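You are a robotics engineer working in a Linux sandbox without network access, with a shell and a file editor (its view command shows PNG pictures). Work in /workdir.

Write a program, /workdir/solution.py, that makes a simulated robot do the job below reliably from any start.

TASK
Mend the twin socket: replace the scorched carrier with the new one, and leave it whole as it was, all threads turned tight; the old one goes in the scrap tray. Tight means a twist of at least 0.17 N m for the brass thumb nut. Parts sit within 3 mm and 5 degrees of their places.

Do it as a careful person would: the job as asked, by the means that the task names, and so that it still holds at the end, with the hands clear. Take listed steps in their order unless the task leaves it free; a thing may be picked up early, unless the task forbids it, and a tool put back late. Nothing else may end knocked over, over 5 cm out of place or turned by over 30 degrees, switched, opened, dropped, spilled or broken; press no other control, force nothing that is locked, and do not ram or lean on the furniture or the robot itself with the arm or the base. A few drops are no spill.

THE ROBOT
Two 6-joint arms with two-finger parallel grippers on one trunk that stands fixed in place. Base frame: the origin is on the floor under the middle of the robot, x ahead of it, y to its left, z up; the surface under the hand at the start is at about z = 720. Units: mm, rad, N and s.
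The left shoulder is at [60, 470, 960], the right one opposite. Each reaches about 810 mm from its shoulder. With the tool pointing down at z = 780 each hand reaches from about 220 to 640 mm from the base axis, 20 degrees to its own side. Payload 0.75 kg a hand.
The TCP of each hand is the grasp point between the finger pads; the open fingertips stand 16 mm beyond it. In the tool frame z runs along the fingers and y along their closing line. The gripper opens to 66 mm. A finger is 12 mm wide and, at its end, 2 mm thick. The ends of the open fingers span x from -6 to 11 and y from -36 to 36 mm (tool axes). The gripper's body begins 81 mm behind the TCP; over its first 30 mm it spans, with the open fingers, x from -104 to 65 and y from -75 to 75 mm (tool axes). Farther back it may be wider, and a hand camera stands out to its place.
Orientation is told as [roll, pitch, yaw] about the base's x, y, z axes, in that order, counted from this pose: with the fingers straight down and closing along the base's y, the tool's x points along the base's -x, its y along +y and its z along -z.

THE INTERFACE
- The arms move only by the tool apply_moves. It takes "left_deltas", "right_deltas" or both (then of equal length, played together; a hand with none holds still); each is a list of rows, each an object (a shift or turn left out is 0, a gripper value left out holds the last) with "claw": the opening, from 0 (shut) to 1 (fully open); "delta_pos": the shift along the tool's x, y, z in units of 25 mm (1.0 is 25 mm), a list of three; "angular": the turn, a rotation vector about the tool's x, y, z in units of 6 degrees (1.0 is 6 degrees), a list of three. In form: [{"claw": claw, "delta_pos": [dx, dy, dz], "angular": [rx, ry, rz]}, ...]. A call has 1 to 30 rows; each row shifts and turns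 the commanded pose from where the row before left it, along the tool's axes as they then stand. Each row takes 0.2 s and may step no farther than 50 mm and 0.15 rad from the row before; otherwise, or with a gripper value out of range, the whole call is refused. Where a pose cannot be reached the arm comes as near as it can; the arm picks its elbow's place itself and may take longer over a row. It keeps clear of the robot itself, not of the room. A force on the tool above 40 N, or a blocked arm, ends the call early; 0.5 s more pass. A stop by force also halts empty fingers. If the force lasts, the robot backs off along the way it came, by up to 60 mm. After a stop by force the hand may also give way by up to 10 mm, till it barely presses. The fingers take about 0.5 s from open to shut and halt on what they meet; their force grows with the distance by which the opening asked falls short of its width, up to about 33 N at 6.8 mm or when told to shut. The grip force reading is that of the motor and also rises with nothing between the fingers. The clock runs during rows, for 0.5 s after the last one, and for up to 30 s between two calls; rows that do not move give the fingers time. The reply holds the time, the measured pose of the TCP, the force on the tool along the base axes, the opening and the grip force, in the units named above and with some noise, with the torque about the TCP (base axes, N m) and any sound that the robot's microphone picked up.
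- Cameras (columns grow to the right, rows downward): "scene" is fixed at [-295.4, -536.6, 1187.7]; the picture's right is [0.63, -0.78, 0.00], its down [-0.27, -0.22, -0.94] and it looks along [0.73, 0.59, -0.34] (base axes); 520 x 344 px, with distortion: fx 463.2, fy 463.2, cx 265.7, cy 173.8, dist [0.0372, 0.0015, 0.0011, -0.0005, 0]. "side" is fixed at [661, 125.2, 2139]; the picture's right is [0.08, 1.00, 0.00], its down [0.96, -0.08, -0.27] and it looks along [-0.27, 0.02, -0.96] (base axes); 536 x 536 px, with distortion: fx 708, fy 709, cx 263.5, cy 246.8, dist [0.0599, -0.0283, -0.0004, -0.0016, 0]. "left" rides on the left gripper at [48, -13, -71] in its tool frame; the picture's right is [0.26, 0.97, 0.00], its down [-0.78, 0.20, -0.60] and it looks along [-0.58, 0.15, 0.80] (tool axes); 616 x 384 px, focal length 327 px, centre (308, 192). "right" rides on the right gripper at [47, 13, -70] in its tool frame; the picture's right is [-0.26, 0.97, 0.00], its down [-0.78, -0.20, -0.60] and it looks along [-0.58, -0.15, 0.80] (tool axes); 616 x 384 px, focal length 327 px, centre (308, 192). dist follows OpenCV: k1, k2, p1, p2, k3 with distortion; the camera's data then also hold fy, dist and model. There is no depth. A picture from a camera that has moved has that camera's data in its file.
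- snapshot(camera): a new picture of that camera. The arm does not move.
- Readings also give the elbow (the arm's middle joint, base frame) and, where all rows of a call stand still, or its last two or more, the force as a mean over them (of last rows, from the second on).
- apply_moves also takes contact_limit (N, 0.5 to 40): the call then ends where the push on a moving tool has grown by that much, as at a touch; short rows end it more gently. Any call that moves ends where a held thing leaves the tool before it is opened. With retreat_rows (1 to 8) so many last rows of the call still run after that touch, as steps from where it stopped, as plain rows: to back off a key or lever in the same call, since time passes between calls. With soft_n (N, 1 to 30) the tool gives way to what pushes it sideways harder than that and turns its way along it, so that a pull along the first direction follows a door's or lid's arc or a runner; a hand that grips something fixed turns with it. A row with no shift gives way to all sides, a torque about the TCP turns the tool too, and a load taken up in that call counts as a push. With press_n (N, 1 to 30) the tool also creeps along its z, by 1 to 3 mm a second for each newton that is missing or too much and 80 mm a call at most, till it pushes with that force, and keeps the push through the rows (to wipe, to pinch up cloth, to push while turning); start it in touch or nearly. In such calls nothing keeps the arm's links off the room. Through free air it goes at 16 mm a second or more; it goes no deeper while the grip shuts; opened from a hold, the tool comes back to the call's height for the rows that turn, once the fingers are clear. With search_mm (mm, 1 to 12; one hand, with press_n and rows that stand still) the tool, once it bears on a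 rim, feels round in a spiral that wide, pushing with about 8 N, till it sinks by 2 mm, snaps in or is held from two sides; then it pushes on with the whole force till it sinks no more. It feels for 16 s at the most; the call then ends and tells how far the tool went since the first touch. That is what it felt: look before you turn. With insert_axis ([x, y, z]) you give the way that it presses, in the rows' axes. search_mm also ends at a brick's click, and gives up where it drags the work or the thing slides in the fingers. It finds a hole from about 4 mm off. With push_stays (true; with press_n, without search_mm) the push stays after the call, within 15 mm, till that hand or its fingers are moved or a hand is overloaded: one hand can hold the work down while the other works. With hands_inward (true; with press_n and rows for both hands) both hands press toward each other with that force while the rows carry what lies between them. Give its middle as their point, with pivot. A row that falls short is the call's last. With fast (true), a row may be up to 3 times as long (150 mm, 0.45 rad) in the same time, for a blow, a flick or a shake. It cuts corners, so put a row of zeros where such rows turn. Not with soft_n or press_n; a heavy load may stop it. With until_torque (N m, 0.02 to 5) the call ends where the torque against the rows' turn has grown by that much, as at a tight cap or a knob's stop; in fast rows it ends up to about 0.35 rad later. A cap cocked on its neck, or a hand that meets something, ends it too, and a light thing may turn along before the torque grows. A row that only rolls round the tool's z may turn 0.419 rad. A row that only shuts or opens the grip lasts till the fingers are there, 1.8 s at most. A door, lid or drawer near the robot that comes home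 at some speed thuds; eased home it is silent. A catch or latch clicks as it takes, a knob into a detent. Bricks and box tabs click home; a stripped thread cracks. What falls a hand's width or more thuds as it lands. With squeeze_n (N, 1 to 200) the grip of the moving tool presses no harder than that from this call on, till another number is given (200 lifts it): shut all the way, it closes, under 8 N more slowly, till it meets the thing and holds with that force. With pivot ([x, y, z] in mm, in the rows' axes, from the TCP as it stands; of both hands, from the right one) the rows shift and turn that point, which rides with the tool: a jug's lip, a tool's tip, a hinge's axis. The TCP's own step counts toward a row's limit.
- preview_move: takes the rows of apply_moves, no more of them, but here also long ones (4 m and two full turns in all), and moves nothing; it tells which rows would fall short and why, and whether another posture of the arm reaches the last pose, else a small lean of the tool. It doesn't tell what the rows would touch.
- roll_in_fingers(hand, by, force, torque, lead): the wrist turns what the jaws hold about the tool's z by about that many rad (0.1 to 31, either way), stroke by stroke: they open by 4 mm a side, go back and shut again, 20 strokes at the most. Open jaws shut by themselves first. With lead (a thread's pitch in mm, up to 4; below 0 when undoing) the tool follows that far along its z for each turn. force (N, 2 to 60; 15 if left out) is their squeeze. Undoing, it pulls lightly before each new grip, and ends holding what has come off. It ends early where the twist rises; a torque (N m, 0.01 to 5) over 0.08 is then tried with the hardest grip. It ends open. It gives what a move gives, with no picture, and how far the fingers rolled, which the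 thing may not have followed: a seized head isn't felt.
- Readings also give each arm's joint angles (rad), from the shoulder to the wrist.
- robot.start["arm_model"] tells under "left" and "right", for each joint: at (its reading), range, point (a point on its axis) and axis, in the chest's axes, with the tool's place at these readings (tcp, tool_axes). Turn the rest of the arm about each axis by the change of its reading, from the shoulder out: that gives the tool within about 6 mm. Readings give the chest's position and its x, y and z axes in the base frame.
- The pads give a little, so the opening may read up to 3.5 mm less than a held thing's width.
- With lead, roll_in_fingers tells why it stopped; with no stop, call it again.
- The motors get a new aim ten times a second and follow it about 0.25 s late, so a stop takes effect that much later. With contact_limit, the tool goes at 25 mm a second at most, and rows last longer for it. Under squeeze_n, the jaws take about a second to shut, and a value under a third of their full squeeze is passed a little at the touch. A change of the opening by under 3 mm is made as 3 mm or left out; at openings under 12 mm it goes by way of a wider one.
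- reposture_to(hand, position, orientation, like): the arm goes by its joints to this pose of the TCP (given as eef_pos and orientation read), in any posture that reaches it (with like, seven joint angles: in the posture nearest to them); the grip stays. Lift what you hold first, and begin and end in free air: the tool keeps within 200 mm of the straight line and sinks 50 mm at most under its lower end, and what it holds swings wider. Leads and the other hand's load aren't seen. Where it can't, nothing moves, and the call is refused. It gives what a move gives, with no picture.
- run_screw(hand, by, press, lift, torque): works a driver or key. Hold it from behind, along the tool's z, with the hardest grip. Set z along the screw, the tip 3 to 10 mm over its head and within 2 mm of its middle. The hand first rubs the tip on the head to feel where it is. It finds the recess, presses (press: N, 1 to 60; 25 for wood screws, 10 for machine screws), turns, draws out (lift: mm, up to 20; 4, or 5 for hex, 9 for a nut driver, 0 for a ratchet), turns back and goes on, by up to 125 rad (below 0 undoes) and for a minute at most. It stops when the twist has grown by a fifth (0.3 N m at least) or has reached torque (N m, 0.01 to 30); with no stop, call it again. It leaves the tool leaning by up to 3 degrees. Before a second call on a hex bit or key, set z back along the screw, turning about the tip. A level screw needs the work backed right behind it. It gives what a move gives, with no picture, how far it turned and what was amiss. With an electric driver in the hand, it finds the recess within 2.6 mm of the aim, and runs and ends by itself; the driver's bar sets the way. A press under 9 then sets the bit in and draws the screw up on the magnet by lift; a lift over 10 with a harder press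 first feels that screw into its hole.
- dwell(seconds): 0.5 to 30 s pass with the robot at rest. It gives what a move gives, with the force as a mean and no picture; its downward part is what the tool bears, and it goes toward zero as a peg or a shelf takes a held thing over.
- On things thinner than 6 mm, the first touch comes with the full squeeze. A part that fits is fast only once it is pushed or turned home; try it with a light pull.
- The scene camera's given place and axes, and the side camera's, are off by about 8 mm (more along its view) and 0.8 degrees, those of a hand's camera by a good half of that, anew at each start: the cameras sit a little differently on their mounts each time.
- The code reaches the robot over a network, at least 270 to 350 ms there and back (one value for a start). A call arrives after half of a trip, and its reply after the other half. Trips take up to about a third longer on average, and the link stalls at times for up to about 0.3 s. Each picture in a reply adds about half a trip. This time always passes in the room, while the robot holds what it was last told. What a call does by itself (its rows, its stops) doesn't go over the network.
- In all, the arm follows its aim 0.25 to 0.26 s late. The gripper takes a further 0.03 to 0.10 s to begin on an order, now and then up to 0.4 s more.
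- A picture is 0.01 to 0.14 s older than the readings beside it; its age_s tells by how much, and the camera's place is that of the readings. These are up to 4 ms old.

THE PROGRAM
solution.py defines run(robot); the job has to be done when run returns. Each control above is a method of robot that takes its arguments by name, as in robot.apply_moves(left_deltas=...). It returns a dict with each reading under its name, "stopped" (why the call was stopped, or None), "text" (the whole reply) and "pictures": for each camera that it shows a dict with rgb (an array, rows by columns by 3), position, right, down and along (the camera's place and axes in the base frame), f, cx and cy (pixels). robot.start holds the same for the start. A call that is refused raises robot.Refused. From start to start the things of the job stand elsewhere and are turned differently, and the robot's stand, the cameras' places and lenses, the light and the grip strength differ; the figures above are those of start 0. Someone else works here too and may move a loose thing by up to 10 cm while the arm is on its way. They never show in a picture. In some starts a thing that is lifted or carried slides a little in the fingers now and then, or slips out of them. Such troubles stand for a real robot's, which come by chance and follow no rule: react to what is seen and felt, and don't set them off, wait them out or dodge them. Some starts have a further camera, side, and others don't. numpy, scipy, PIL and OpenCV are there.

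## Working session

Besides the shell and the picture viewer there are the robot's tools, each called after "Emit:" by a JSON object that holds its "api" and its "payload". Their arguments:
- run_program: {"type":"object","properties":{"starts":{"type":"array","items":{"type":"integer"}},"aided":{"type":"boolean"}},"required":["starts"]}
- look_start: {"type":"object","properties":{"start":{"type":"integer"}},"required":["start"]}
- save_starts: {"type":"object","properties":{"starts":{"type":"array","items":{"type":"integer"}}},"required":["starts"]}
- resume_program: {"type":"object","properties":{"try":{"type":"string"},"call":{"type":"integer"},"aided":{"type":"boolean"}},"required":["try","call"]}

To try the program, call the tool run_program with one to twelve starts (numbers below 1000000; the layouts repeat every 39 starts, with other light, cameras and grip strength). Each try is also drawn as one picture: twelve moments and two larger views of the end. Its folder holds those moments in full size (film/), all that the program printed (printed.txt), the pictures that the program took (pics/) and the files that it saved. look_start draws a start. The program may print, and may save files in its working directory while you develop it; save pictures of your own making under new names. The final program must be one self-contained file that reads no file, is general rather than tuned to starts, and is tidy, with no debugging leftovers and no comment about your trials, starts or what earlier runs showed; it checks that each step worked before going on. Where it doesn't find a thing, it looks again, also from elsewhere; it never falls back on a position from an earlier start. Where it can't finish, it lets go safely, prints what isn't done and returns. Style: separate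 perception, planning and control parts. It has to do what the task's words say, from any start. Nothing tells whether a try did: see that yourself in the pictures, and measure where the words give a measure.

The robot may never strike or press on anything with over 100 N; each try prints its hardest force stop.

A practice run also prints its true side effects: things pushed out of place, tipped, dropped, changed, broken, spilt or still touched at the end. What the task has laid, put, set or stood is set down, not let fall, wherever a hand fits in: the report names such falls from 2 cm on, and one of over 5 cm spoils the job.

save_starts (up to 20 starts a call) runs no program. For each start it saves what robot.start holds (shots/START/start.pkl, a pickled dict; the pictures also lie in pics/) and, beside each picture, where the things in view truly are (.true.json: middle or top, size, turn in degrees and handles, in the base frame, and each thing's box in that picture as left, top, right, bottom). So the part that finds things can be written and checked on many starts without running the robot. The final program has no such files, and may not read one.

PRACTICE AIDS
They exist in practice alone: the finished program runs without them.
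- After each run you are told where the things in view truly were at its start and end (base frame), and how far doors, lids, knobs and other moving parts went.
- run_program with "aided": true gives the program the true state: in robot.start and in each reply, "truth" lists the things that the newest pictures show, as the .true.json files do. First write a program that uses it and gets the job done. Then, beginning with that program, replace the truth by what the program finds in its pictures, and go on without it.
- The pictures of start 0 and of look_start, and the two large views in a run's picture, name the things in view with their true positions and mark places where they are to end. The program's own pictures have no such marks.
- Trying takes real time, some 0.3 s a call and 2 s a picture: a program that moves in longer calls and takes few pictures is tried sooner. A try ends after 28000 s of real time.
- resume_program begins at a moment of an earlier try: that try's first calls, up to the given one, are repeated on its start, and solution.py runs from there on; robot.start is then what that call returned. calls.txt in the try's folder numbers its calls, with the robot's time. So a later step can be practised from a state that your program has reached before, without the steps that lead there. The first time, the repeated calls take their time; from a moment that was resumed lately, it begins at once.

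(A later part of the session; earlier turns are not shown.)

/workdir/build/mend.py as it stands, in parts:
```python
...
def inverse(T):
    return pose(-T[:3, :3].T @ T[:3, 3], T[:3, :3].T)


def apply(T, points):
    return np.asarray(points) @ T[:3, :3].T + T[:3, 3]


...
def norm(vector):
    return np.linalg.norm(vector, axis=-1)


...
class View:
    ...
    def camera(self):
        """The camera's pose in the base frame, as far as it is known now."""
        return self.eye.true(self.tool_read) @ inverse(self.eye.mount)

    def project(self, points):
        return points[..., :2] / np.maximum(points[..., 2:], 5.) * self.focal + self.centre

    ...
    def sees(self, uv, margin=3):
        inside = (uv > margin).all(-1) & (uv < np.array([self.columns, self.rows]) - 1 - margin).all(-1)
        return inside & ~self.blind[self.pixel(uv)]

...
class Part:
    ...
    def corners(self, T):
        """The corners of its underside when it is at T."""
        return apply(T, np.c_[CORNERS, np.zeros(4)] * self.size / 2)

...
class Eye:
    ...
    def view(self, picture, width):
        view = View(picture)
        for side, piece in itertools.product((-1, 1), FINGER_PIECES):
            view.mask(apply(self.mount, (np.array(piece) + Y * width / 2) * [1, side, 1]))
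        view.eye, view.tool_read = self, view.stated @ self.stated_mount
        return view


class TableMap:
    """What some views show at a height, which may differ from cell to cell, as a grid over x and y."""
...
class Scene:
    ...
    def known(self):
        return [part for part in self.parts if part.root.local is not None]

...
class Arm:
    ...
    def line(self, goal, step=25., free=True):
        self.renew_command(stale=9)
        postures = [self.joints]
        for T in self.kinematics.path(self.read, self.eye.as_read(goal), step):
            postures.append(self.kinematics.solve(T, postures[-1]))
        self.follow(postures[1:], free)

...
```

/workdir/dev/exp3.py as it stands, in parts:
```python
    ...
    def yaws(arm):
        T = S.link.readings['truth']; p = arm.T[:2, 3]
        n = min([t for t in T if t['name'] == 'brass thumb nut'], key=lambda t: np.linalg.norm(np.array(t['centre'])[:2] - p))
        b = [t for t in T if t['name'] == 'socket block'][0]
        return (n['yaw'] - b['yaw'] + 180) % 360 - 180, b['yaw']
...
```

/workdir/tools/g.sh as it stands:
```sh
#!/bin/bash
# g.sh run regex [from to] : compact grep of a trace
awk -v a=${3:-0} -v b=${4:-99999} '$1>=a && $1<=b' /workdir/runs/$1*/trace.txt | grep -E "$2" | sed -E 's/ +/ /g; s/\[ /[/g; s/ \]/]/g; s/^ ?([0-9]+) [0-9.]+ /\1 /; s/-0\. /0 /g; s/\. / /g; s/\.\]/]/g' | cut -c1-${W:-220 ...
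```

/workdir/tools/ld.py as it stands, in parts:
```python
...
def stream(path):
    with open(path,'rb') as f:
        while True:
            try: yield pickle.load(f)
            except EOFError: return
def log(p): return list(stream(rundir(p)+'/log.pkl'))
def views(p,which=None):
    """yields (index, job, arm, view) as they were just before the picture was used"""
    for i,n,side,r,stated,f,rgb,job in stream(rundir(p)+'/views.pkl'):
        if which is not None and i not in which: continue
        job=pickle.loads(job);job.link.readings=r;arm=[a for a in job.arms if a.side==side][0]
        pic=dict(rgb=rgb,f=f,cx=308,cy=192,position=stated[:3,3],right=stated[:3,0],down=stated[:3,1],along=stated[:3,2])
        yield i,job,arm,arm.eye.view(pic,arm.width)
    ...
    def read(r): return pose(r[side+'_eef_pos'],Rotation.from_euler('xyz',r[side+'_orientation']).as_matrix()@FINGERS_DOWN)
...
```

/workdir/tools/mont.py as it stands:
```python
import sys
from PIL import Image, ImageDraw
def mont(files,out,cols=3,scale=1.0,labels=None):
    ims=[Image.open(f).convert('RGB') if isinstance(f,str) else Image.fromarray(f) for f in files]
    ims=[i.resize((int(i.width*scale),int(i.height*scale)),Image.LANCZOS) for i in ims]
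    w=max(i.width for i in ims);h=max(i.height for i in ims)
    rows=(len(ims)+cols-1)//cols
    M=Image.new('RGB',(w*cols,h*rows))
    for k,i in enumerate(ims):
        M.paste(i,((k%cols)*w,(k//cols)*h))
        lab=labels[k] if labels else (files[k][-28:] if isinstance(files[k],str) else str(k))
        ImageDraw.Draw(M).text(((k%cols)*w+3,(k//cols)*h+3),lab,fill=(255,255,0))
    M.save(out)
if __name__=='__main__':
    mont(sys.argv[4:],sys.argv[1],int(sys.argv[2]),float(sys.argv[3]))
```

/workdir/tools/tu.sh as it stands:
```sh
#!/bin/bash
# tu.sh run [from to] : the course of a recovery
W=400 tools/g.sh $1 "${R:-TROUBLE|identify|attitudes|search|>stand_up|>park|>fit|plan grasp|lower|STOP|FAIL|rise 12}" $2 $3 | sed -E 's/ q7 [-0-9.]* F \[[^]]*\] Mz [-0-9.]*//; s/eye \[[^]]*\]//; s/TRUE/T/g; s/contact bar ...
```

```bash
cd /workdir; cat > tools/wr.py <<'E'
exec(open('tools/ld.py').read())
run,a,b=sys.argv[1],int(sys.argv[2]),int(sys.argv[3])
for n,c,k,r in log(run):
    if a<=n<=b and 'time_s' in r:
        s=k.get('hand') or ('left' if 'left_deltas' in k else 'right' if 'right_deltas' in k else k.get('camera'))
        t=[x for x in r.get('truth',[]) if x['name']=='socket block']
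        print(n,c[:5],len(k.get(s+'_deltas',[])),np.array(r[s+'_eef_pos']),'q7 %.2f'%r[s+'_joint angles'][6],'F',np.array(r[s+'_ft_force']),'Mz %.2f'%r[s+'_moment'][2],'w %.1f g %.0f'%(r[s+'_gripper_width'],r[s+'_gripper_force']),(r['stopped'] or '')[14:50],t and (np.round(t[0]['centre'][:2]),round(t[0]['yaw'],1)))
E
python3 tools/wr.py 032_start43 823 836; python3 tools/wr.py 032_start43 850 860; W=150 tools/g.sh 032_start43 'wrenched|grip 0 ' 640 810 | tail -12;  python3 tools/wr.py 032_start56 853 864;
```

```text
824 apply 1 [ 449.1 -176.4  802.7] q7 -2.36 F [-1.9 -0.8 -2.5] Mz 0.02 w 36.2 g 0  (array([ 443., -111.]), -88.0)
825 apply 1 [ 449.3 -176.7  802.8] q7 -2.36 F [ 8.4  4.8 -0.3] Mz -0.02 w 23.5 g 33  (array([ 443., -111.]), -87.0)
826 repos 0 [ 449.3 -176.7  802.8] q7 -2.36 F [ 6.7  5.8 -0.6] Mz -0.04 w 23.5 g 34  (array([ 443., -111.]), -87.0)
827 apply 5 [ 449.7 -176.5  802.9] q7 -2.36 F [-10.   -7.    8.1] Mz -0.08 w 23.5 g 33  (array([ 443., -111.]), -87.0)
828 apply 3 [ 451.3 -178.1  803.1] q7 -2.17 F [-1.4 -2.8  8.9] Mz 0.10 w 22.2 g 32  (array([ 443., -111.]), -87.0)
829 apply 2 [ 451.4 -178.3  802.7] q7 -1.98 F [-9.9 -8.4  8. ] Mz 0.33 w 22.2 g 33  (array([ 443., -111.]), -87.0)
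830 apply 1 [ 451.5 -178.5  802.6] q7 -1.93 F [-1.5 -4.4  8.2] Mz 0.29 w 22.0 g 33  (array([ 443., -111.]), -87.0)
831 apply 1 [ 451.8 -179.1  802.4] q7 -1.84 F [-3.  -5.9  7.1] Mz 0.19 w 22.0 g 33  (array([ 443., -111.]), -87.0)
832 apply 2 [ 451.4 -178.8  800.5] q7 -1.69 F [4.4 4.  0.9] Mz -0.07 w 0.0 g 25  2 (right hand): the held thing left (array([ 436., -104.]), -90.0)
833 repos 0 [ 451.5 -178.8  800.4] q7 -1.69 F [ 5.9  4.7 -1.8] Mz -0.02 w 0.0 g 25  (array([ 436., -104.]), -90.0)
834 repos 0 [ 451.9 -178.5  800.4] q7 -1.69 F [ 6.5  4.5 -0.3] Mz -0.06 w 0.0 g 24  (array([ 436., -104.]), -90.0)
835 apply 1 [ 451.5 -178.7  800.5] q7 -1.69 F [3.9 3.4 0. ] Mz 0.02 w 12.0 g 0  (array([ 435., -104.]), -90.0)
836 apply 5 [ 451.3 -178.7  838.6] q7 -1.69 F [-0.5 -0.9 -7.4] Mz 0.03 w 12.0 g 0  (array([ 435., -104.]), -90.0)
850 apply 1 [ 438.9 -169.2  802.8] q7 -2.35 F [ 4.7  4.  -1.7] Mz -0.05 w 36.0 g 0  (array([ 435., -104.]), -90.0)
851 apply 1 [ 439.  -169.4  802.9] q7 -2.35 F [ 1.8  1.  -1. ] Mz 0.04 w 23.5 g 33  (array([ 435., -104.]), -90.0)
852 repos 0 [ 438.9 -169.4  802.9] q7 -2.35 F [-4.6 -3.6 -0.3] Mz 0.08 w 23.5 g 33  (array([ 435., -104.]), -90.0)
853 apply 5 [ 439.4 -169.4  803. ] q7 -2.35 F [-9.1 -8.1  8.6] Mz 0.00 w 23.5 g 33  (array([ 435., -104.]), -90.0)
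854 apply 2 [ 440.8 -171.   802.8] q7 -2.17 F [ 1.  -1.1  9. ] Mz 0.02 w 22.2 g 33  (array([ 435., -104.]), -90.0)
855 apply 3 [ 442.3 -172.6  802.9] q7 -1.98 F [-8.1 -9.3  7.4] Mz 0.36 w 21.5 g 33  (array([ 435., -104.]), -90.0)
856 apply 1 [ 442.5 -172.8  802.8] q7 -1.95 F [ 2.4 -2.8 11.3] Mz 0.27 w 21.5 g 33  (array([ 435., -103.]), -90.0)
857 apply 1 [ 443.8 -173.9  802.6] q7 -1.84 F [-2.8 -6.8 11.3] Mz 0.16 w 16.0 g 33  (array([ 434., -102.]), -91.0)
858 apply 2 [ 442.3 -173.4  800.5] q7 -1.67 F [3.4 1.4 0. ] Mz -0.03 w 0.0 g 26  2 (right hand): the held thing left (array([432., -94.]), -92.0)
859 repos 0 [ 442.1 -173.5  800.5] q7 -1.67 F [-3.6 -3.  -1.8] Mz -0.02 w 0.0 g 26  (array([432., -94.]), -92.0)
860 repos 0 [ 442.8 -173.1  800.4] q7 -1.67 F [ 0.8  1.4 -1.5] Mz 0.01 w 0.0 g 25  (array([432., -94.]), -92.0)
685 grip 0 r at [289.7 -22 741] q7 0.29 F [3.3 7.4 -0.4] Mz 0.03 w 22.0
724 grip 0 r at [439 -54.7 807.9] q7 -2.36 F [5.2 5.1 -0.3] Mz 0.00 w 22.0
729 grip 0 r at [437.8 -54.6 806.5] q7 -2.35 F [0.8 -0.2 0.3] Mz -0.02 w 22.0
735 grip 0 r at [437.1 -55.5 805] q7 -2.35 F [-6.7 -6.2 1.1] Mz -0.01 w 22.0
742 grip 0 r at [439.1 -55.3 803.9] q7 -2.35 F [7.3 7.9 0.3] Mz 0.04 w 22.0
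747 grip 0 r at [438.9 -54.2 804.8] q7 -2.35 F [6.5 7.2 0.1] Mz 0.00 w 22.0
753 grip 0 r at [438.7 -54.6 803.5] q7 -2.35 F [-4.7 -4.7 -0.2] Mz 0.00 w 22.2
760 grip 0 r at [439.4 -54.4 803.1] q7 -2.34 F [12.8 14.3 0.4] Mz 0.00 w 22.2
766 grip 0 r at [438.2 -54.9 801.2] q7 -2.35 F [7.7 7.6 0.8] Mz 0.03 w 22.2
794 wrenched 32 0.00 TRUE [440, -51, 786] y157 t0 TRUE [443, -111, 757] y-87 t
801 grip 0 r at [438.3 -54.8 801.4] q7 -2.35 F [7.9 9 0.5] Mz 0.02 w 22.2
807 wrenched 12 1.00 TRUE [441, -51, 786] y149 t0 TRUE [443, -111, 757] y-88 t
853 apply 1 [346.8 176.1 802. ] q7 2.36 F [-0.1 -0.2  0.3] Mz 0.12 w 22.9 g 34  (array([364., 235.]), -108.0)
854 repos 0 [346.8 176.1 802. ] q7 2.36 F [-1.4  1.3  0.3] Mz 0.04 w 22.9 g 33  (array([364., 235.]), -108.0)
855 apply 5 [346.9 176.  801.9] q7 2.36 F [-4.2  5.  12.6] Mz 0.08 w 22.9 g 33  (array([364., 235.]), -108.0)
856 apply 3 [346.4 174.3 801.8] q7 2.18 F [-9.3  8.1 10. ] Mz 0.29 w 23.4 g 33  (array([364., 235.]), -108.0)
857 apply 1 [345.3 173.7 801.7] q7 2.08 F [-9.   5.7  9.5] Mz -0.02 w 22.9 g 33  (array([364., 235.]), -108.0)
858 apply 3 [343.3 171.9 801.5] q7 1.89 F [-6.   0.4 11.1] Mz 0.23 w 21.6 g 33  (array([364., 235.]), -108.0)
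859 apply 2 [342.6 171.3 801.6] q7 1.78 F [-3.3 -4.2 11.2] Mz 0.27 w 21.6 g 33  (array([364., 235.]), -108.0)
860 apply 1 [342.6 171.7 801.3] q7 1.66 F [-6.3  1.  10.9] Mz -0.05 w 19.0 g 33  (array([366., 236.]), -107.0)
861 apply 3 [341.9 171.5 801.2] q7 1.48 F [-7.  -1.  11.9] Mz 0.12 w 16.6 g 33  (array([368., 236.]), -106.0)
862 apply 2 [342.8 172.1 800.5] q7 1.28 F [-1.1  0.9 -0.7] Mz -0.07 w 0.0 g 23  2 (left hand): the held thing left  (array([373., 238.]), -105.0)
863 repos 0 [342.6 171.9 800.5] q7 1.28 F [-0.8  0.2 -2. ] Mz -0.03 w 0.0 g 23  (array([373., 238.]), -105.0)
864 repos 0 [342.7 171.8 800.6] q7 1.28 F [-0.9  0.3 -1.9] Mz -0.04 w 0.0 g 23  (array([373., 238.]), -105.0)
```

```bash
cd /workdir; cat > tools/tw.py <<'E'
exec(open('tools/ld.py').read())
import re
for d in sorted(glob.glob('runs/%s*'%sys.argv[1])):
    L=open(d+'/trace.txt').read().split('\n');lg={n:(c,k,r) for n,c,k,r in stream(d+'/log.pkl')};st=0
    for i,l in enumerate(L):
        if '=== STEP' in l: st=l.split()[4]
        if '>wrench' in l and l.endswith('-1'):
            a=int(l.split()[0]);s=l.split()[3];e=[x for x in L[i:] if 'wrenched' in x or 'TROUBLE' in x][0];b=int(e.split()[0]);out=[];q=None;yaws=[]
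            for n in range(a+1,b+1):
                c,k,r=lg[n]
                if c!='apply_moves':continue
                rows=k[s+'_deltas'];qq=r[s+'_joint angles'][6]
                if 'angular' in rows[0] and abs(rows[0]['delta_pos'][2])<1e-4 and r[s+'_gripper_force']>10:
                    p=np.array(r[s+'_eef_pos']);t=[x for x in r.get('truth',[]) if 'nut' in x['name']]
                    out.append('%d'%(100*r[s+'_moment'][2])+('(w%.0f)'%r[s+'_gripper_width'] if r[s+'_gripper_width']<21.7 else ''))
                    if t: yaws.append(min(t,key=lambda x:norm(p-x['centre']))['yaw'])
            print(d[-2:],st,' '.join(out[-12:]),'| n',len(out),'nut %d'%(np.degrees(np.ptp(np.unwrap(np.radians(yaws[-5:])))) if yaws else 0),'TROUBLE' if 'TROUBLE' in e else e.split()[4][0])
E
python3 tools/tw.py 032; python3 tools/tw.py 029
```

```text
43 11 3 4 1 -1 0 5 5 3 5 9 8 5 | n 24 nut 46 0
43 11 6 8 7 16 23 32 38 37 41 | n 9 nut 10 1
43 12 12 4 11 10 5 11 9 3 3 9 13 17 | n 24 nut 43 0
43 12 32 48 | n 2 nut 2 1
43 13 10 33 28 19 -7(w0) | n 5 nut 2 TROUBLE
43 13 2 36(w22) 27(w22) 16(w16) -3(w0) | n 5 nut 4 TROUBLE
43 13 7 30 25 31 18 7(w17) -2(w0) | n 7 nut 2 TROUBLE
43 13 19(w16) -10(w12) 7(w8) -4(w0) | n 4 nut 11 TROUBLE
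43 13  | n 0 nut 0 TROUBLE
43 13 20(w15) -1(w0) | n 2 nut 1 TROUBLE
43 13 36 31 17(w17) -5(w14) 2(w0) | n 5 nut 4 TROUBLE
43 13 37 36 37 38 36 33 18 32(w16) -2(w13) -2(w0) | n 10 nut 3 TROUBLE
45 11 3 3 4 6 1 5 7 10 6 7 18 28 | n 24 nut 42 0
45 11 41 49 | n 2 nut 0 1
45 12 8 5 10 6 10 9 9 -1 8 1 4 37 | n 24 nut 44 0
45 12 41 41 | n 2 nut 0 1
45 13 30 36 40 | n 3 nut 1 1
46 11 13 13 13 9 2 0 3 4 -1 5 2 -2 | n 24 nut 45 0
46 11 7 9 8 10 3 3 24 23 42 36 | n 10 nut 23 1
46 12 9 12 -2 2 8 14 13 13 11 13 9 18 | n 25 nut 43 0
46 12 28 25 4 15 32 37 35 49 | n 8 nut 6 1
46 13 41 47 | n 2 nut 0 1
51 11 3 9 5 8 4 8 5 5 5 3 5 3 | n 24 nut 46 0
51 11 8 8 7 5 9 4 5 4 6 5 8 9 | n 24 nut 46 0
51 11 9 8 10 30 36 36 41 | n 7 nut 15 1
51 12 -1 7 8 4 4 -2 4 1 7 8 4 5 | n 24 nut 45 0
51 12 -2 7 12 33 35 33 39 47 | n 8 nut 6 1
51 13 38 47 | n 2 nut 1 1
56 11 11 12 9 12 13 15 9 12 10 1 13 6 | n 25 nut 44 0
56 11 3 7 7 13 12 23 39 36 33 46 | n 10 nut 9 1
56 12 13 11 9 1 1 15 2 0 1 13 15 35 | n 25 nut 43 0
56 12 51 51 | n 2 nut 1 1
56 13 28 -2 23(w22) 27(w22) -5(w19) 12(w17) -7(w0) | n 7 nut 2 TROUBLE
56 13 33 -3 25(w22) 24(w22) -6(w19) 4(w17) -3(w0) | n 7 nut 2 TROUBLE
56 13 43 43 | n 2 nut 0 1
65 11 8 5 5 10 -5 -5 1 3 0 -2 5 4 | n 24 nut 45 0
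65 11 7 20 33 37 35 39 47 | n 7 nut 5 1
65 12 9 1 12 8 -6 5 7 7 7 1 0 15 | n 24 nut 43 0
65 12 -9 19 31 42 44 | n 5 nut 9 1
65 13 19 12 13 49 39 | n 5 nut 1 1
68 11 7 1 8 8 2 10 4 9 7 12 8 5 | n 24 nut 45 0
68 11 14 9 9 9 8 7 10 8 12 7 13 10 | n 24 nut 43 0
68 11 24 3 20 41 36 | n 5 nut 5 1
68 12 -4 10 2 12 16 9 14 7 13 15 12 24 | n 25 nut 42 0
68 12 44 46 | n 2 nut 0 1
68 13 32 26 21 -4 33 45 | n 6 nut 0 1
75 11 3 5 7 9 9 11 9 9 7 7 4 3 | n 24 nut 46 0
75 11 5 20 30 40 36 | n 5 nut 19 1
75 12 4 6 4 5 7 3 5 8 8 3 5 14 | n 24 nut 46 0
75 12 25 30 39 34 48 | n 5 nut 9 1
75 13 38 34 28 25 12 18 52 50 | n 8 nut 1 1
t0 11 6 11 6 8 2 11 1 3 5 12 0 7 | n 24 nut 45 0
t0 11 9 14 -2 4 2 7 7 5 7 5 4 -1 | n 24 nut 45 0
t0 11 4 1 3 8 10 1 0 1 2 13 15 32 | n 24 nut 41 0
t0 11 44 50 | n 2 nut 1 1
t0 12 5 5 3 3 5 8 6 3 5 7 -2 6 | n 24 nut 47 0
t0 12 2 7 5 7 -2 6 1 17 34 30 43 40 | n 21 nut 12 1
t0 13 3 56 59 | n 3 nut 5 1
13 11 3 7 4 7 6 8 6 11 13 6 14 6 | n 24 nut 44 0
13 11 13 30 36 39 46 | n 5 nut 14 1
13 12 3 5 9 5 -1 4 5 1 1 2 3 3 | n 24 nut 46 0
13 12 0 8 23 32 45 | n 5 nut 26 1
13 13 21 -3 44 42 | n 4 nut 3 1
15 11 5 10 5 7 4 5 10 0 8 11 15 34 | n 24 nut 42 0
15 11 45 42 | n 2 nut 0 1
15 12 12 12 0 -4 -3 -3 8 -3 5 -1 -1 2 | n 24 nut 45 0
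15 12 3 2 14 28 34 53 | n 6 nut 22 1
15 13 34 47 | n 2 nut 0 1
25 11 10 4 8 6 2 2 3 1 1 1 3 5 | n 24 nut 45 0
25 11 2 5 9 5 5 4 8 5 11 4 5 9 | n 24 nut 45 0
25 11 8 5 5 7 9 8 11 9 3 1 5 4 | n 24 nut 46 0
25 11 1 2 6 5 5 8 6 11 2 3 4 0 | n 24 nut 46 0
25 11 5 -2 1 3 20 27 43 43 | n 8 nut 18 1
25 12 -1 -3 -2 -1 2 -2 10 -2 1 0 -2 1 | n 24 nut 45 0
25 12 -1 15 28 26 42 35 | n 6 nut 15 1
25 13 -4 28 37 43 | n 4 nut 0 1
33 11 9 9 10 9 9 11 11 12 3 11 4 9 | n 24 nut 45 0
33 11 10 8 6 12 12 12 10 10 6 -2 10 10 | n 24 nut 46 0
33 11 1 10 28 31 40 40 | n 6 nut 16 1
33 12 5 4 5 2 9 8 2 5 0 3 1 2 | n 24 nut 45 0
33 12 1 18 31 38 44 | n 5 nut 19 1
33 13 55 54 | n 2 nut 1 1
t6 11 8 7 7 9 5 11 10 7 15 27 40 41 | n 25 nut 26 1
t6 12 3 5 7 2 5 7 6 4 9 7 8 9 | n 24 nut 46 0
t6 12 20 24 28 42 39 | n 5 nut 11 1
t6 13 43 35 | n 2 nut 0 1
t7 11 6 1 2 0 0 3 3 3 -1 2 7 4 | n 24 nut 45 0
t7 11 2 12 11 -1 1 14 1 3 4 2 2 12 | n 24 nut 45 0
t7 11 5 25 36 28 46 50 | n 6 nut 9 1
t7 12 7 7 13 -2 11 4 4 3 6 10 8 10 | n 24 nut 44 0
t7 12 27 35 28 21 11 33 42 49 | n 8 nut 3 1
t7 13 42 31 34 23 19 1 54 56 | n 8 nut 4 1
```

```bash
cd /workdir; R='TROUBLE|>park|>fetch|>scrap|plan |lower|FAIL|track scorched|STEP' W=165 tools/tu.sh 032_start55 270 545 | grep -v -E "^(3[2-9]|40|41)[0-9]* "| head -70
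```

```text
275 lower 3 left 1.5 0 -0.1 l at [409.8 456 756.6] w 57.4 T [412, 449, 740] y12 t1 err [-2.4 7 -0.1] 1.8
279 === STEP 5 call 279 real 555 cpu 18
279 >park scorched carrier [.] 6
279 plan grasp (0.10,left,[0 0 21.2]) lean 0
290 lower 3 left -0.1 0.8 -1.2 l at [451.9 130.2 760] w 66.1 
296 plan parking [360 36 720] 
303 lower 1 left 1.3 -0.9 8.8 l at [360 34.6 750.6] w 41.7 T [362, 24, 738] y14 t2 err [-0.7 11.1 -0.7] -0.2
303 !!! TROUBLE something is in the way of the scorched carrier
303 >park scorched carrier [.] 6
303 plan parking [492 300 720] 
312 lower 3 left 1.2 -1.1 -1.4 l at [493.2 297.8 740.7] w 41.7 T [496, 290, 729] y73 t1 err [-2.7 8.9 -1.9] 1.0
316 track scorched carrier ok 0.75/281 d [0.2 0 0 0.1 0.1 -0.1]  T [496, 290, 728] y73 t0 err [-2.6 8.6 0.5] 0.9
316 === STEP 6 call 316 real 625 cpu 21
316 >fetch new carrier socket ([0 0 20],[0 0 20])
316 plan grasp (0.27,left,[0 0 21.2]) lean 0
316 plan grasp (0.17,left,[1.5 0 20.6]) lean 8
422 track scorched carrier ok 0.62/72 d [0.8 1.1 0 0 0 -0.7]  
425 track scorched carrier ok 0.60/74 d [-0.2 -0.2 0 0 0 0.1]  T [499, 290, 728] y72 t0 err [-4.6 7.6 0.5] 0.1
431 lower 3 left 0.9 -0.3 0.8 l at [495.1 297.2 742] w 65.8 
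436 plan parking [348 156 720] 
445 lower 3 left 0.9 -0.2 0.4 l at [348.9 155.4 741.1] w 41.7 T [351, 145, 728] y101 t0 err [-2.1 10.8 0.9] 1.1
449 track scorched carrier ok 0.57/69 d [0.1 -0.1 0 0 0.1 -0.4]  T [351, 145, 728] y101 t0 err [-2.1 10.7 0.5] 0.7
449 plan grasp (1041.97,right,[5.5 0 19.4]) lean 30
449 plan grasp (30.02,left,[0 0 21.2]) lean 0
449 >park scorched carrier [.]
449 plan grasp (30.02,left,[0 0 21.2]) lean 0
454 track scorched carrier ok 0.59/65 d [0 0 0 0 0 0.1]  T [351, 145, 728] y101 t0 err [-2.1 10.6 0.5] 0.8
457 track scorched carrier ok 0.58/74 d [0 0 0 0 0.1 0.1]  T [351, 145, 728] y101 t0 err [-2.1 10.6 0.5] 0.8
460 lower 3 left 0.5 -0.3 0.5 l at [349.3 155.3 741.7] w 65.5 
463 plan parking [348 156 720] 
472 lower 3 left 0.6 0.1 0 l at [348.6 156 739.9] w 41.7 T [351, 145, 729] y101 t0 err [-2.4 11.1 -0.5] 0.8
476 track scorched carrier ok 0.59/73 d [0.3 -0.2 0 0 0 -0.1]  T [351, 145, 728] y101 t0 err [-2.5 10.7 0.5] 0.8
476 plan grasp (1041.97,right,[5.5 0 19.4]) lean 30
476 plan grasp (30.02,left,[0 0 21.2]) lean 0
476 >park scorched carrier [.]
476 plan grasp (30.02,left,[0 0 21.2]) lean 0
481 track scorched carrier ok 0.60/69 d [0 0 0 0 0 0]  T [351, 145, 728] y101 t0 err [-2.5 10.7 0.5] 0.8
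484 track scorched carrier ok 0.57/75 d [0 0 0 0 0 0]  T [351, 145, 728] y101 t0 err [-2.5 10.7 0.5] 0.8
487 lower 3 left -1.1 0.2 -1.2 l at [347.4 155.8 740] w 65.5 
494 plan parking [348 156 720] 
503 lower 3 left 1.1 -1.2 -0.3 l at [349.1 154.7 741.1] w 41.7 T [352, 144, 729] y102 t0 err [-2.9 10.7 -0.8] 0.0
507 track scorched carrier ok 0.57/71 d [0.7 -0.1 0 0 0 -0.1]  T [352, 143, 728] y101 t0 err [-2.8 10.9 0.5] 0.9
507 plan grasp (1041.75,right,[5.5 0 19.4]) lean 30
507 plan grasp (30.02,left,[0 0 21.2]) lean 0
507 >park scorched carrier [.]
507 plan grasp (30.02,left,[0 0 21.2]) lean 0
512 track scorched carrier ok 0.59/65 d [0 0 0 0 0 -0]  T [352, 143, 728] y101 t0 err [-2.8 10.9 0.5] 0.9
515 track scorched carrier ok 0.57/72 d [0 0 0 0 0 0]  T [352, 143, 728] y101 t0 err [-2.8 10.9 0.5] 0.9
519 lower 3 left 1.4 -0.7 2 l at [350.5 153.2 743.2] w 65.5 
525 plan parking [348 156 720] 
534 lower 3 left 1.1 -0.6 0 l at [349.1 155.2 741.4] w 41.7 T [351, 144, 729] y101 t0 err [-1.9 11.4 -0.5] 0.9
538 track scorched carrier ok 0.59/70 d [0.5 -0.2 0 0 0 -0.1]  T [351, 144, 728] y101 t0 err [-2 10.8 0.5] 0.9
538 === STEP 10 call 538 real 958 cpu 33
540 === STEP 11 call 540 real 963 cpu 33
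```

View /workdir/runs/032_start55/film.png

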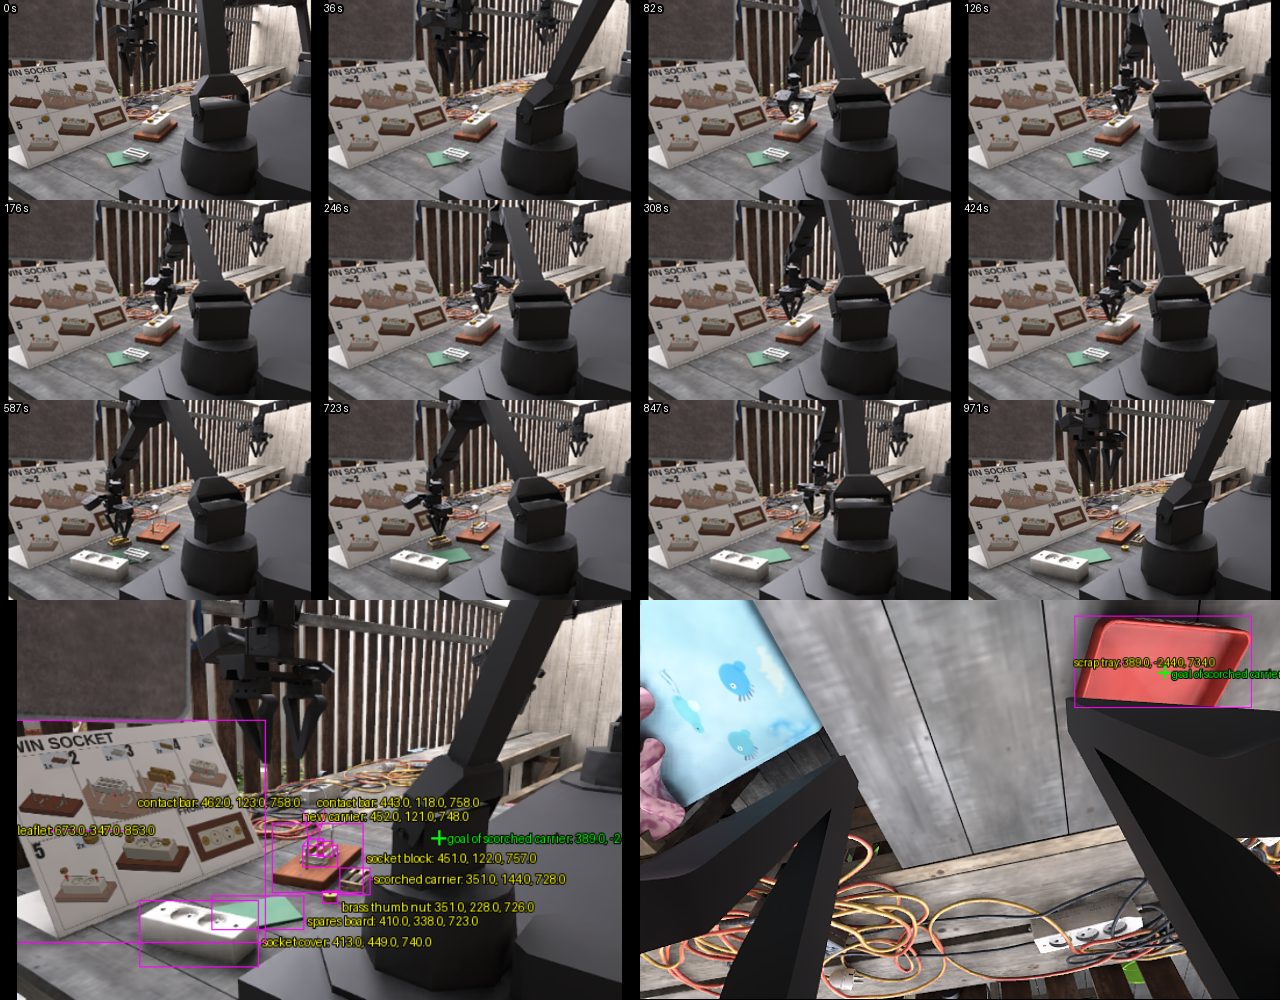

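```bash
cd /workdir; cat tools/park.py; cat tools/park39.py
```

```text
"""park.py run... : replays the survey of a run, then plans the slide and all parkings offline, and draws them"""
exec(open('tools/ld.py').read())
ims=[]
for run in sys.argv[1:]:
    V=list(views(run,range(1,12)));job=V[-1][1];vs=[]
    for i,j,a,v in V[:10]:
        v.eye=[x for x in job.arms if x.side==a.side][0].eye; vs.append(v)
    for p in job.scene.parts: p.failed_grasps=[]
    sc=job.scene;P=job.planner=Planner(sc,job.arms);P.map_table(vs);t0=time.time()
    pts=np.dstack([TableMap.POINTS,np.full(P.clutter.shape,723.)]);tot=0;W=1e-12
    for v in vs:
        l=apply(inverse(v.camera),pts);uv=v.project(l).astype(np.float32);st=(v.camera[2,3]-723)/norm(l);w=v.sees(uv)*(l[...,2]>0)*(st>.5)*st**16
        tot=tot+cv2.remap(v.rgb,uv[...,0],uv[...,1],1)*w[...,None];W=W+w
    im=cv2.resize((tot/W[...,None]).astype(np.uint8),None,fx=1.5,fy=1.5)
    for g,c in((P.relief>900,(255,0,255)),(P.unsure>.35,(0,255,255))):
        cv2.drawContours(im,cv2.findContours(cv2.resize(g.astype(np.uint8),None,fx=1.5,fy=1.5),cv2.RETR_LIST,1)[0],-1,c,1)
    def box(part,c):
        q=part.corners(part.T)[[0,1,3,2],:2];cv2.polylines(im,[((q-TableMap.POINTS[0,0])/2)[:,::-1].astype(np.int32)],True,c,2)
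    sc.block.local=shifted(sc.block.T,P.socket_shift());box(sc.block,(255,128,0));out=[]
    def park(part,c,onward=(),worth=1e3):
        cost,arm,g=P.grasp(part);T=part.T@g
        class A: pass
        a=A();a.T=T;part.parent,part.local=a,inverse(g)
        place=P.parking(arm,part,onward,worth);s=P.strain(arm,place@g,part);part.parent,part.local=None,place;box(part,c);out.append('%s%.0f/%.0f'%(arm.side[0],cost,s))
    def direct(part,onto,goals):
        o=P.options(part,onto,goals);c=P.grasp(part,o)[0];return c<min(1e3,o[0][0]+P.grasp(part)[0]+9),c,o
    try:
        for n in sc.nuts: park(n,(255,255,0))
        park(sc.cover,(255,255,255));tg=[sc.tray.T@s for s in sc.tray.seats]
        park(sc.old,(0,0,0),P.options(sc.old,sc.tray,tg),6)
        ok,c,o=direct(sc.new,sc.block,[sc.block.T@sc.old.seat,sc.block.T@sc.old.seat@level((0,0,0),np.pi)]);out.append('| new %.0f'%c)
        if not ok: park(sc.new,(0,255,0),o)
        sc.new.parent,sc.new.local=sc.block,sc.old.seat
        for b in sc.bars:
            ok,c,o=direct(b,sc.new,[sc.new.T@b.seat]);out.append('bar %.0f%s'%(c,'' if ok else '!'));b.parent=sc.new
        ok,c,o=direct(sc.old,sc.tray,tg);out.append('scrap %.0f'%c)
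        if not ok: park(sc.old,(0,0,255),o);out.append('%.0f'%direct(sc.old,sc.tray,tg)[1])
        sc.old.parent,sc.old.local=sc.tray,sc.tray.seats[0]
        ok,c,o=direct(sc.cover,sc.block,[sc.block.T@sc.cover.seat]);out.append('cover %.0f%s'%(c,'' if ok else '!'));sc.cover.parent,sc.cover.local=sc.block,sc.cover.seat
        for n in sc.nuts:
            ok,c,o=direct(n,sc.block,[sc.block.T@n.seat@level(UP*6,y) for y in n.turns]);out.append('nut %.0f%s'%(c,'' if ok else '!'));n.parent,n.local=sc.block,n.seat
    except DeadEnd as e: out.append(str(e))
    print(run,*out,'(%.0fs)'%(time.time()-t0))
    cv2.putText(im,run,(4,18),0,.6,(255,255,0),2);ims.append(im[:250,40:560])
ims+=[ims[0]*0]*(-len(ims)%3)
cv2.imwrite('/tmp/m.png',np.vstack([np.hstack(ims[k:k+3]) for k in range(0,len(ims),3)])[...,::-1])
"""park.py run... : replays the survey of a run, then plans the slide and all parkings offline, and draws them"""
exec(open('tools/ld.py').read())
ims=[]
for run in sys.argv[1:]:
    import json
    T={}
    for f in glob.glob('shots/%s/pics/*.true.json'%run):
        for t in json.load(open(f))['things']: T.setdefault(t['name'],t)
    class R: pass
    r=R(); r.start=pickle.load(open('shots/%s/start.pkl'%run,'rb')); job=Job(r); sc=job.scene; P=job.planner; t0=time.time()
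    def L(n,z=720):
        t=T[n]; c=t.get('centre',t.get('top')); return level((c[0],c[1],z),np.radians(t['yaw']))
    sc.block.local=L('socket block'); sc.tray.local=L('scrap tray'); sc.new.local=L('new carrier',726)
    kinds=np.zeros(P.clutter.shape+(5,),np.float32)
    for n in ('socket block','scrap tray','new carrier','clothes peg','spares board','leaflet'):
        if n in T:
            o=R();o.size=T[n]['size'];m=TableMap.covered(o,L(n),-20 if n=='leaflet' else 3);kinds[m,STRANGE]=1
            if n=='spares board': kinds[m,GREENISH]=1
    def fake(self,v,h): self.kinds=kinds;self.seen=np.ones(P.clutter.shape,bool)
    TableMap.__init__=fake;P.map_table([])
    edge=T['clothes peg']['centre'][0]-162
    im=cv2.resize(np.uint8(np.dstack([110*(TableMap.POINTS[...,0]>edge)+60*kinds[...,STRANGE]]*3)),None,fx=1.5,fy=1.5)
    for g,c in((P.relief>900,(255,0,255)),(P.unsure>.35,(0,255,255))):
        cv2.drawContours(im,cv2.findContours(cv2.resize(g.astype(np.uint8),None,fx=1.5,fy=1.5),cv2.RETR_LIST,1)[0],-1,c,1)
    def box(part,c):
        q=part.corners(part.T)[[0,1,3,2],:2];cv2.polylines(im,[((q-TableMap.POINTS[0,0])/2)[:,::-1].astype(np.int32)],True,c,2)
    sc.block.local=shifted(sc.block.T,P.socket_shift());box(sc.block,(255,128,0));out=[]
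    def park(part,c,onward=(),worth=1e3):
        cost,arm,g=P.grasp(part);T=part.T@g
        class A: pass
        a=A();a.T=T;part.parent,part.local=a,inverse(g)
        place=P.parking(arm,part,onward,worth);s=P.strain(arm,place@g,part);part.parent,part.local=None,place;box(part,c);out.append('%s%.0f/%.0f'%(arm.side[0],cost,s))
    def direct(part,onto,goals):
        o=P.options(part,onto,goals);c=P.grasp(part,o)[0];return c<min(1e3,o[0][0]+P.grasp(part)[0]+10),c,o
    try:
        for n in sc.nuts: park(n,(255,255,0))
        park(sc.cover,(255,255,255));tg=[sc.tray.T@s for s in sc.tray.seats]
        park(sc.old,(0,0,0),P.options(sc.old,sc.tray,tg),6)
        ok,c,o=direct(sc.new,sc.block,[sc.block.T@sc.old.seat,sc.block.T@sc.old.seat@level((0,0,0),np.pi)]);out.append('| new %.0f'%c)
        if not ok: park(sc.new,(0,255,0),o)
        sc.new.parent,sc.new.local=sc.block,sc.old.seat
        for b in sc.bars:
            ok,c,o=direct(b,sc.new,[sc.new.T@b.seat]);out.append('bar %.0f%s'%(c,'' if ok else '!'));b.parent=sc.new
        ok,c,o=direct(sc.old,sc.tray,tg);out.append('scrap %.0f'%c)
        if not ok: park(sc.old,(0,0,255),o);out.append('%.0f'%direct(sc.old,sc.tray,tg)[1])
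        sc.old.parent,sc.old.local=sc.tray,sc.tray.seats[0]
        ok,c,o=direct(sc.cover,sc.block,[sc.block.T@sc.cover.seat]);out.append('cover %.0f%s'%(c,'' if ok else '!'));sc.cover.parent,sc.cover.local=sc.block,sc.cover.seat
        for n in sc.nuts:
            ok,c,o=direct(n,sc.block,[sc.block.T@n.seat@level(UP*6,y) for y in n.turns]);out.append('nut %.0f%s'%(c,'' if ok else '!'));n.parent,n.local=sc.block,n.seat
    except DeadEnd as e: out.append(str(e))
    print(run,*out,'(%.0fs)'%(time.time()-t0))
    cv2.putText(im,run,(44,18),0,.6,(255,255,0),2);ims.append(cv2.resize(im[:250,40:560],None,fx=.6,fy=.6))
ims+=[ims[0]*0]*(-len(ims)%5)
cv2.imwrite('/tmp/m.png',np.vstack([np.hstack(ims[k:k+5]) for k in range(0,len(ims),5)])[...,::-1])
```

```bash
cd /workdir; cat > tools/pm.py <<'E'
"""pm.py run view... : the planner's maps and the known parts at those views"""
exec(open('tools/ld.py').read())
run=sys.argv[1];V=list(views(run,range(1,12)));job=V[-1][1];vs=[]
for i,j,a,v in V[:10]:
    v.eye=[x for x in job.arms if x.side==a.side][0].eye; vs.append(v)
pts=np.dstack([TableMap.POINTS,np.full(TableMap.POINTS.shape[:2],723.)]);tot=0;W=1e-12
for v in vs:
    l=apply(inverse(v.camera),pts);uv=v.project(l).astype(np.float32);st=(v.camera[2,3]-723)/norm(l);w=v.sees(uv)*(l[...,2]>0)*(st>.5)*st**16
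    tot=tot+cv2.remap(v.rgb,uv[...,0],uv[...,1],1)*w[...,None];W=W+w
ims=[]
for i,j,a,v in views(run,list(map(int,sys.argv[2:]))):
    P=j.planner;im=cv2.resize((tot/W[...,None]).astype(np.uint8),None,fx=3,fy=3)
    for g,c in((P.relief>900,(255,0,255)),(P.unsure>.35,(0,255,255)),(P.clutter>0,(255,0,0)),(P.distance[j.arms[0]]>600,(0,0,255)),(P.distance[j.arms[1]]>600,(0,0,255))):
        cv2.drawContours(im,cv2.findContours(cv2.resize(g.astype(np.uint8),None,fx=3,fy=3),cv2.RETR_LIST,1)[0],-1,c,1)
    for part in j.scene.known():
        q=part.corners(part.T)[[0,1,3,2],:2];cv2.polylines(im,[(q-TableMap.POINTS[0,0])[:,::-1].astype(np.int32)],True,(255,255,255),1)
    ims.append(im[:480,100:1100])
cv2.imwrite('/tmp/m.png',np.vstack(ims)[...,::-1])
E
W=60 tools/g.sh 032_start55 ' look ' 290 305;  W=60 tools/g.sh 032_start55 ' look ' 430 450; python3 tools/pm.py 032_start55 38 61
```

```text
296 look 35 l at [450.7 130.4 771] q7 -0.69 F [4.8 -4.1 -8.8
301 look 36 l at [358.4 36.1 759.2] q7 1.12 F [2.3 -2.6 3] M
436 look 60 l at [493.8 298 750.8] q7 -1.56 F [4.8 -2 -9.1] 
441 look 61 l at [347.6 155.7 760] q7 -0.62 F [0 -0.1 3.6] M
449 look 62 l at [349.7 154.8 770] q7 -0.63 F [6.8 -6.2 -7.6
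```

View /tmp/m.png

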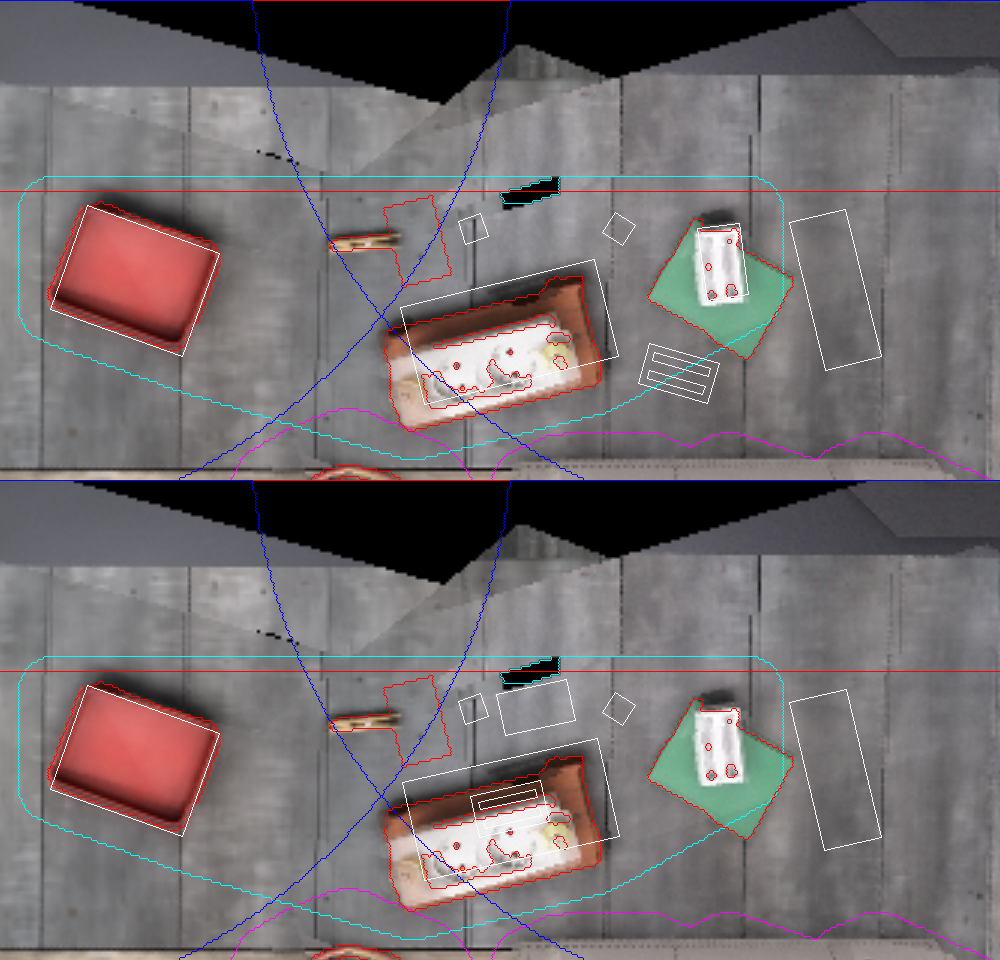

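```bash
cd /workdir; cat > tools/edge.py <<'E'
exec(open('tools/ld.py').read())
def survey(run):
    V=list(views(run,range(1,12)));job=V[-1][1];vs=[]
    for i,j,a,v in V[:10]:
        v.eye=[x for x in job.arms if x.side==a.side][0].eye; vs.append(v)
    t=[x for n,c,k,r in log(run)[:40] for x in r.get('truth',[]) if x['name']=='clothes peg']
    return job,vs,(t[0]['centre'][0]-160 if t else 0)
def ortho(vs,pts,p=16):
    tot=0;W=1e-12
    for v in vs:
        l=apply(inverse(v.camera),pts);uv=v.project(l).astype(np.float32);st=(v.camera[2,3]-720)/norm(l);w=v.sees(uv)*(l[...,2]>0)*(st>.5)*st**p
        tot=tot+cv2.remap(cv2.GaussianBlur(v.rgb,(0,0),1),uv[...,0],uv[...,1],1)*w[...,None];W=W+w
    return tot/W[...,None],W>1e-9
if __name__=='__main__':
  ims=[]
  for run in sys.argv[1:]:
    job,vs,edge=survey(run)
    G=np.stack(np.meshgrid(np.arange(60,420,2.5),np.arange(-400,600,2.5),indexing='ij'),-1);pts=np.dstack([G,np.full(G.shape[:2],720.)])
    im=np.uint8(ortho(vs,pts)[0]).copy();y=int((edge-60)/2.5);cv2.line(im,(0,y),(15,y),(255,0,0),1);cv2.line(im,(385,y),(400,y),(255,0,0),1)
    cv2.putText(im,run[-2:],(4,138),0,.5,(255,255,0),1);ims.append(im)
  ims+=[ims[0]*0]*(-len(ims)%4)
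  cv2.imwrite('/tmp/m.png',np.vstack([np.hstack(ims[k:k+4]) for k in range(0,len(ims),4)])[...,::-1])
E
python3 tools/edge.py $(ls runs | grep -E '^(027|029|032)')
```

```text
(no output)
```

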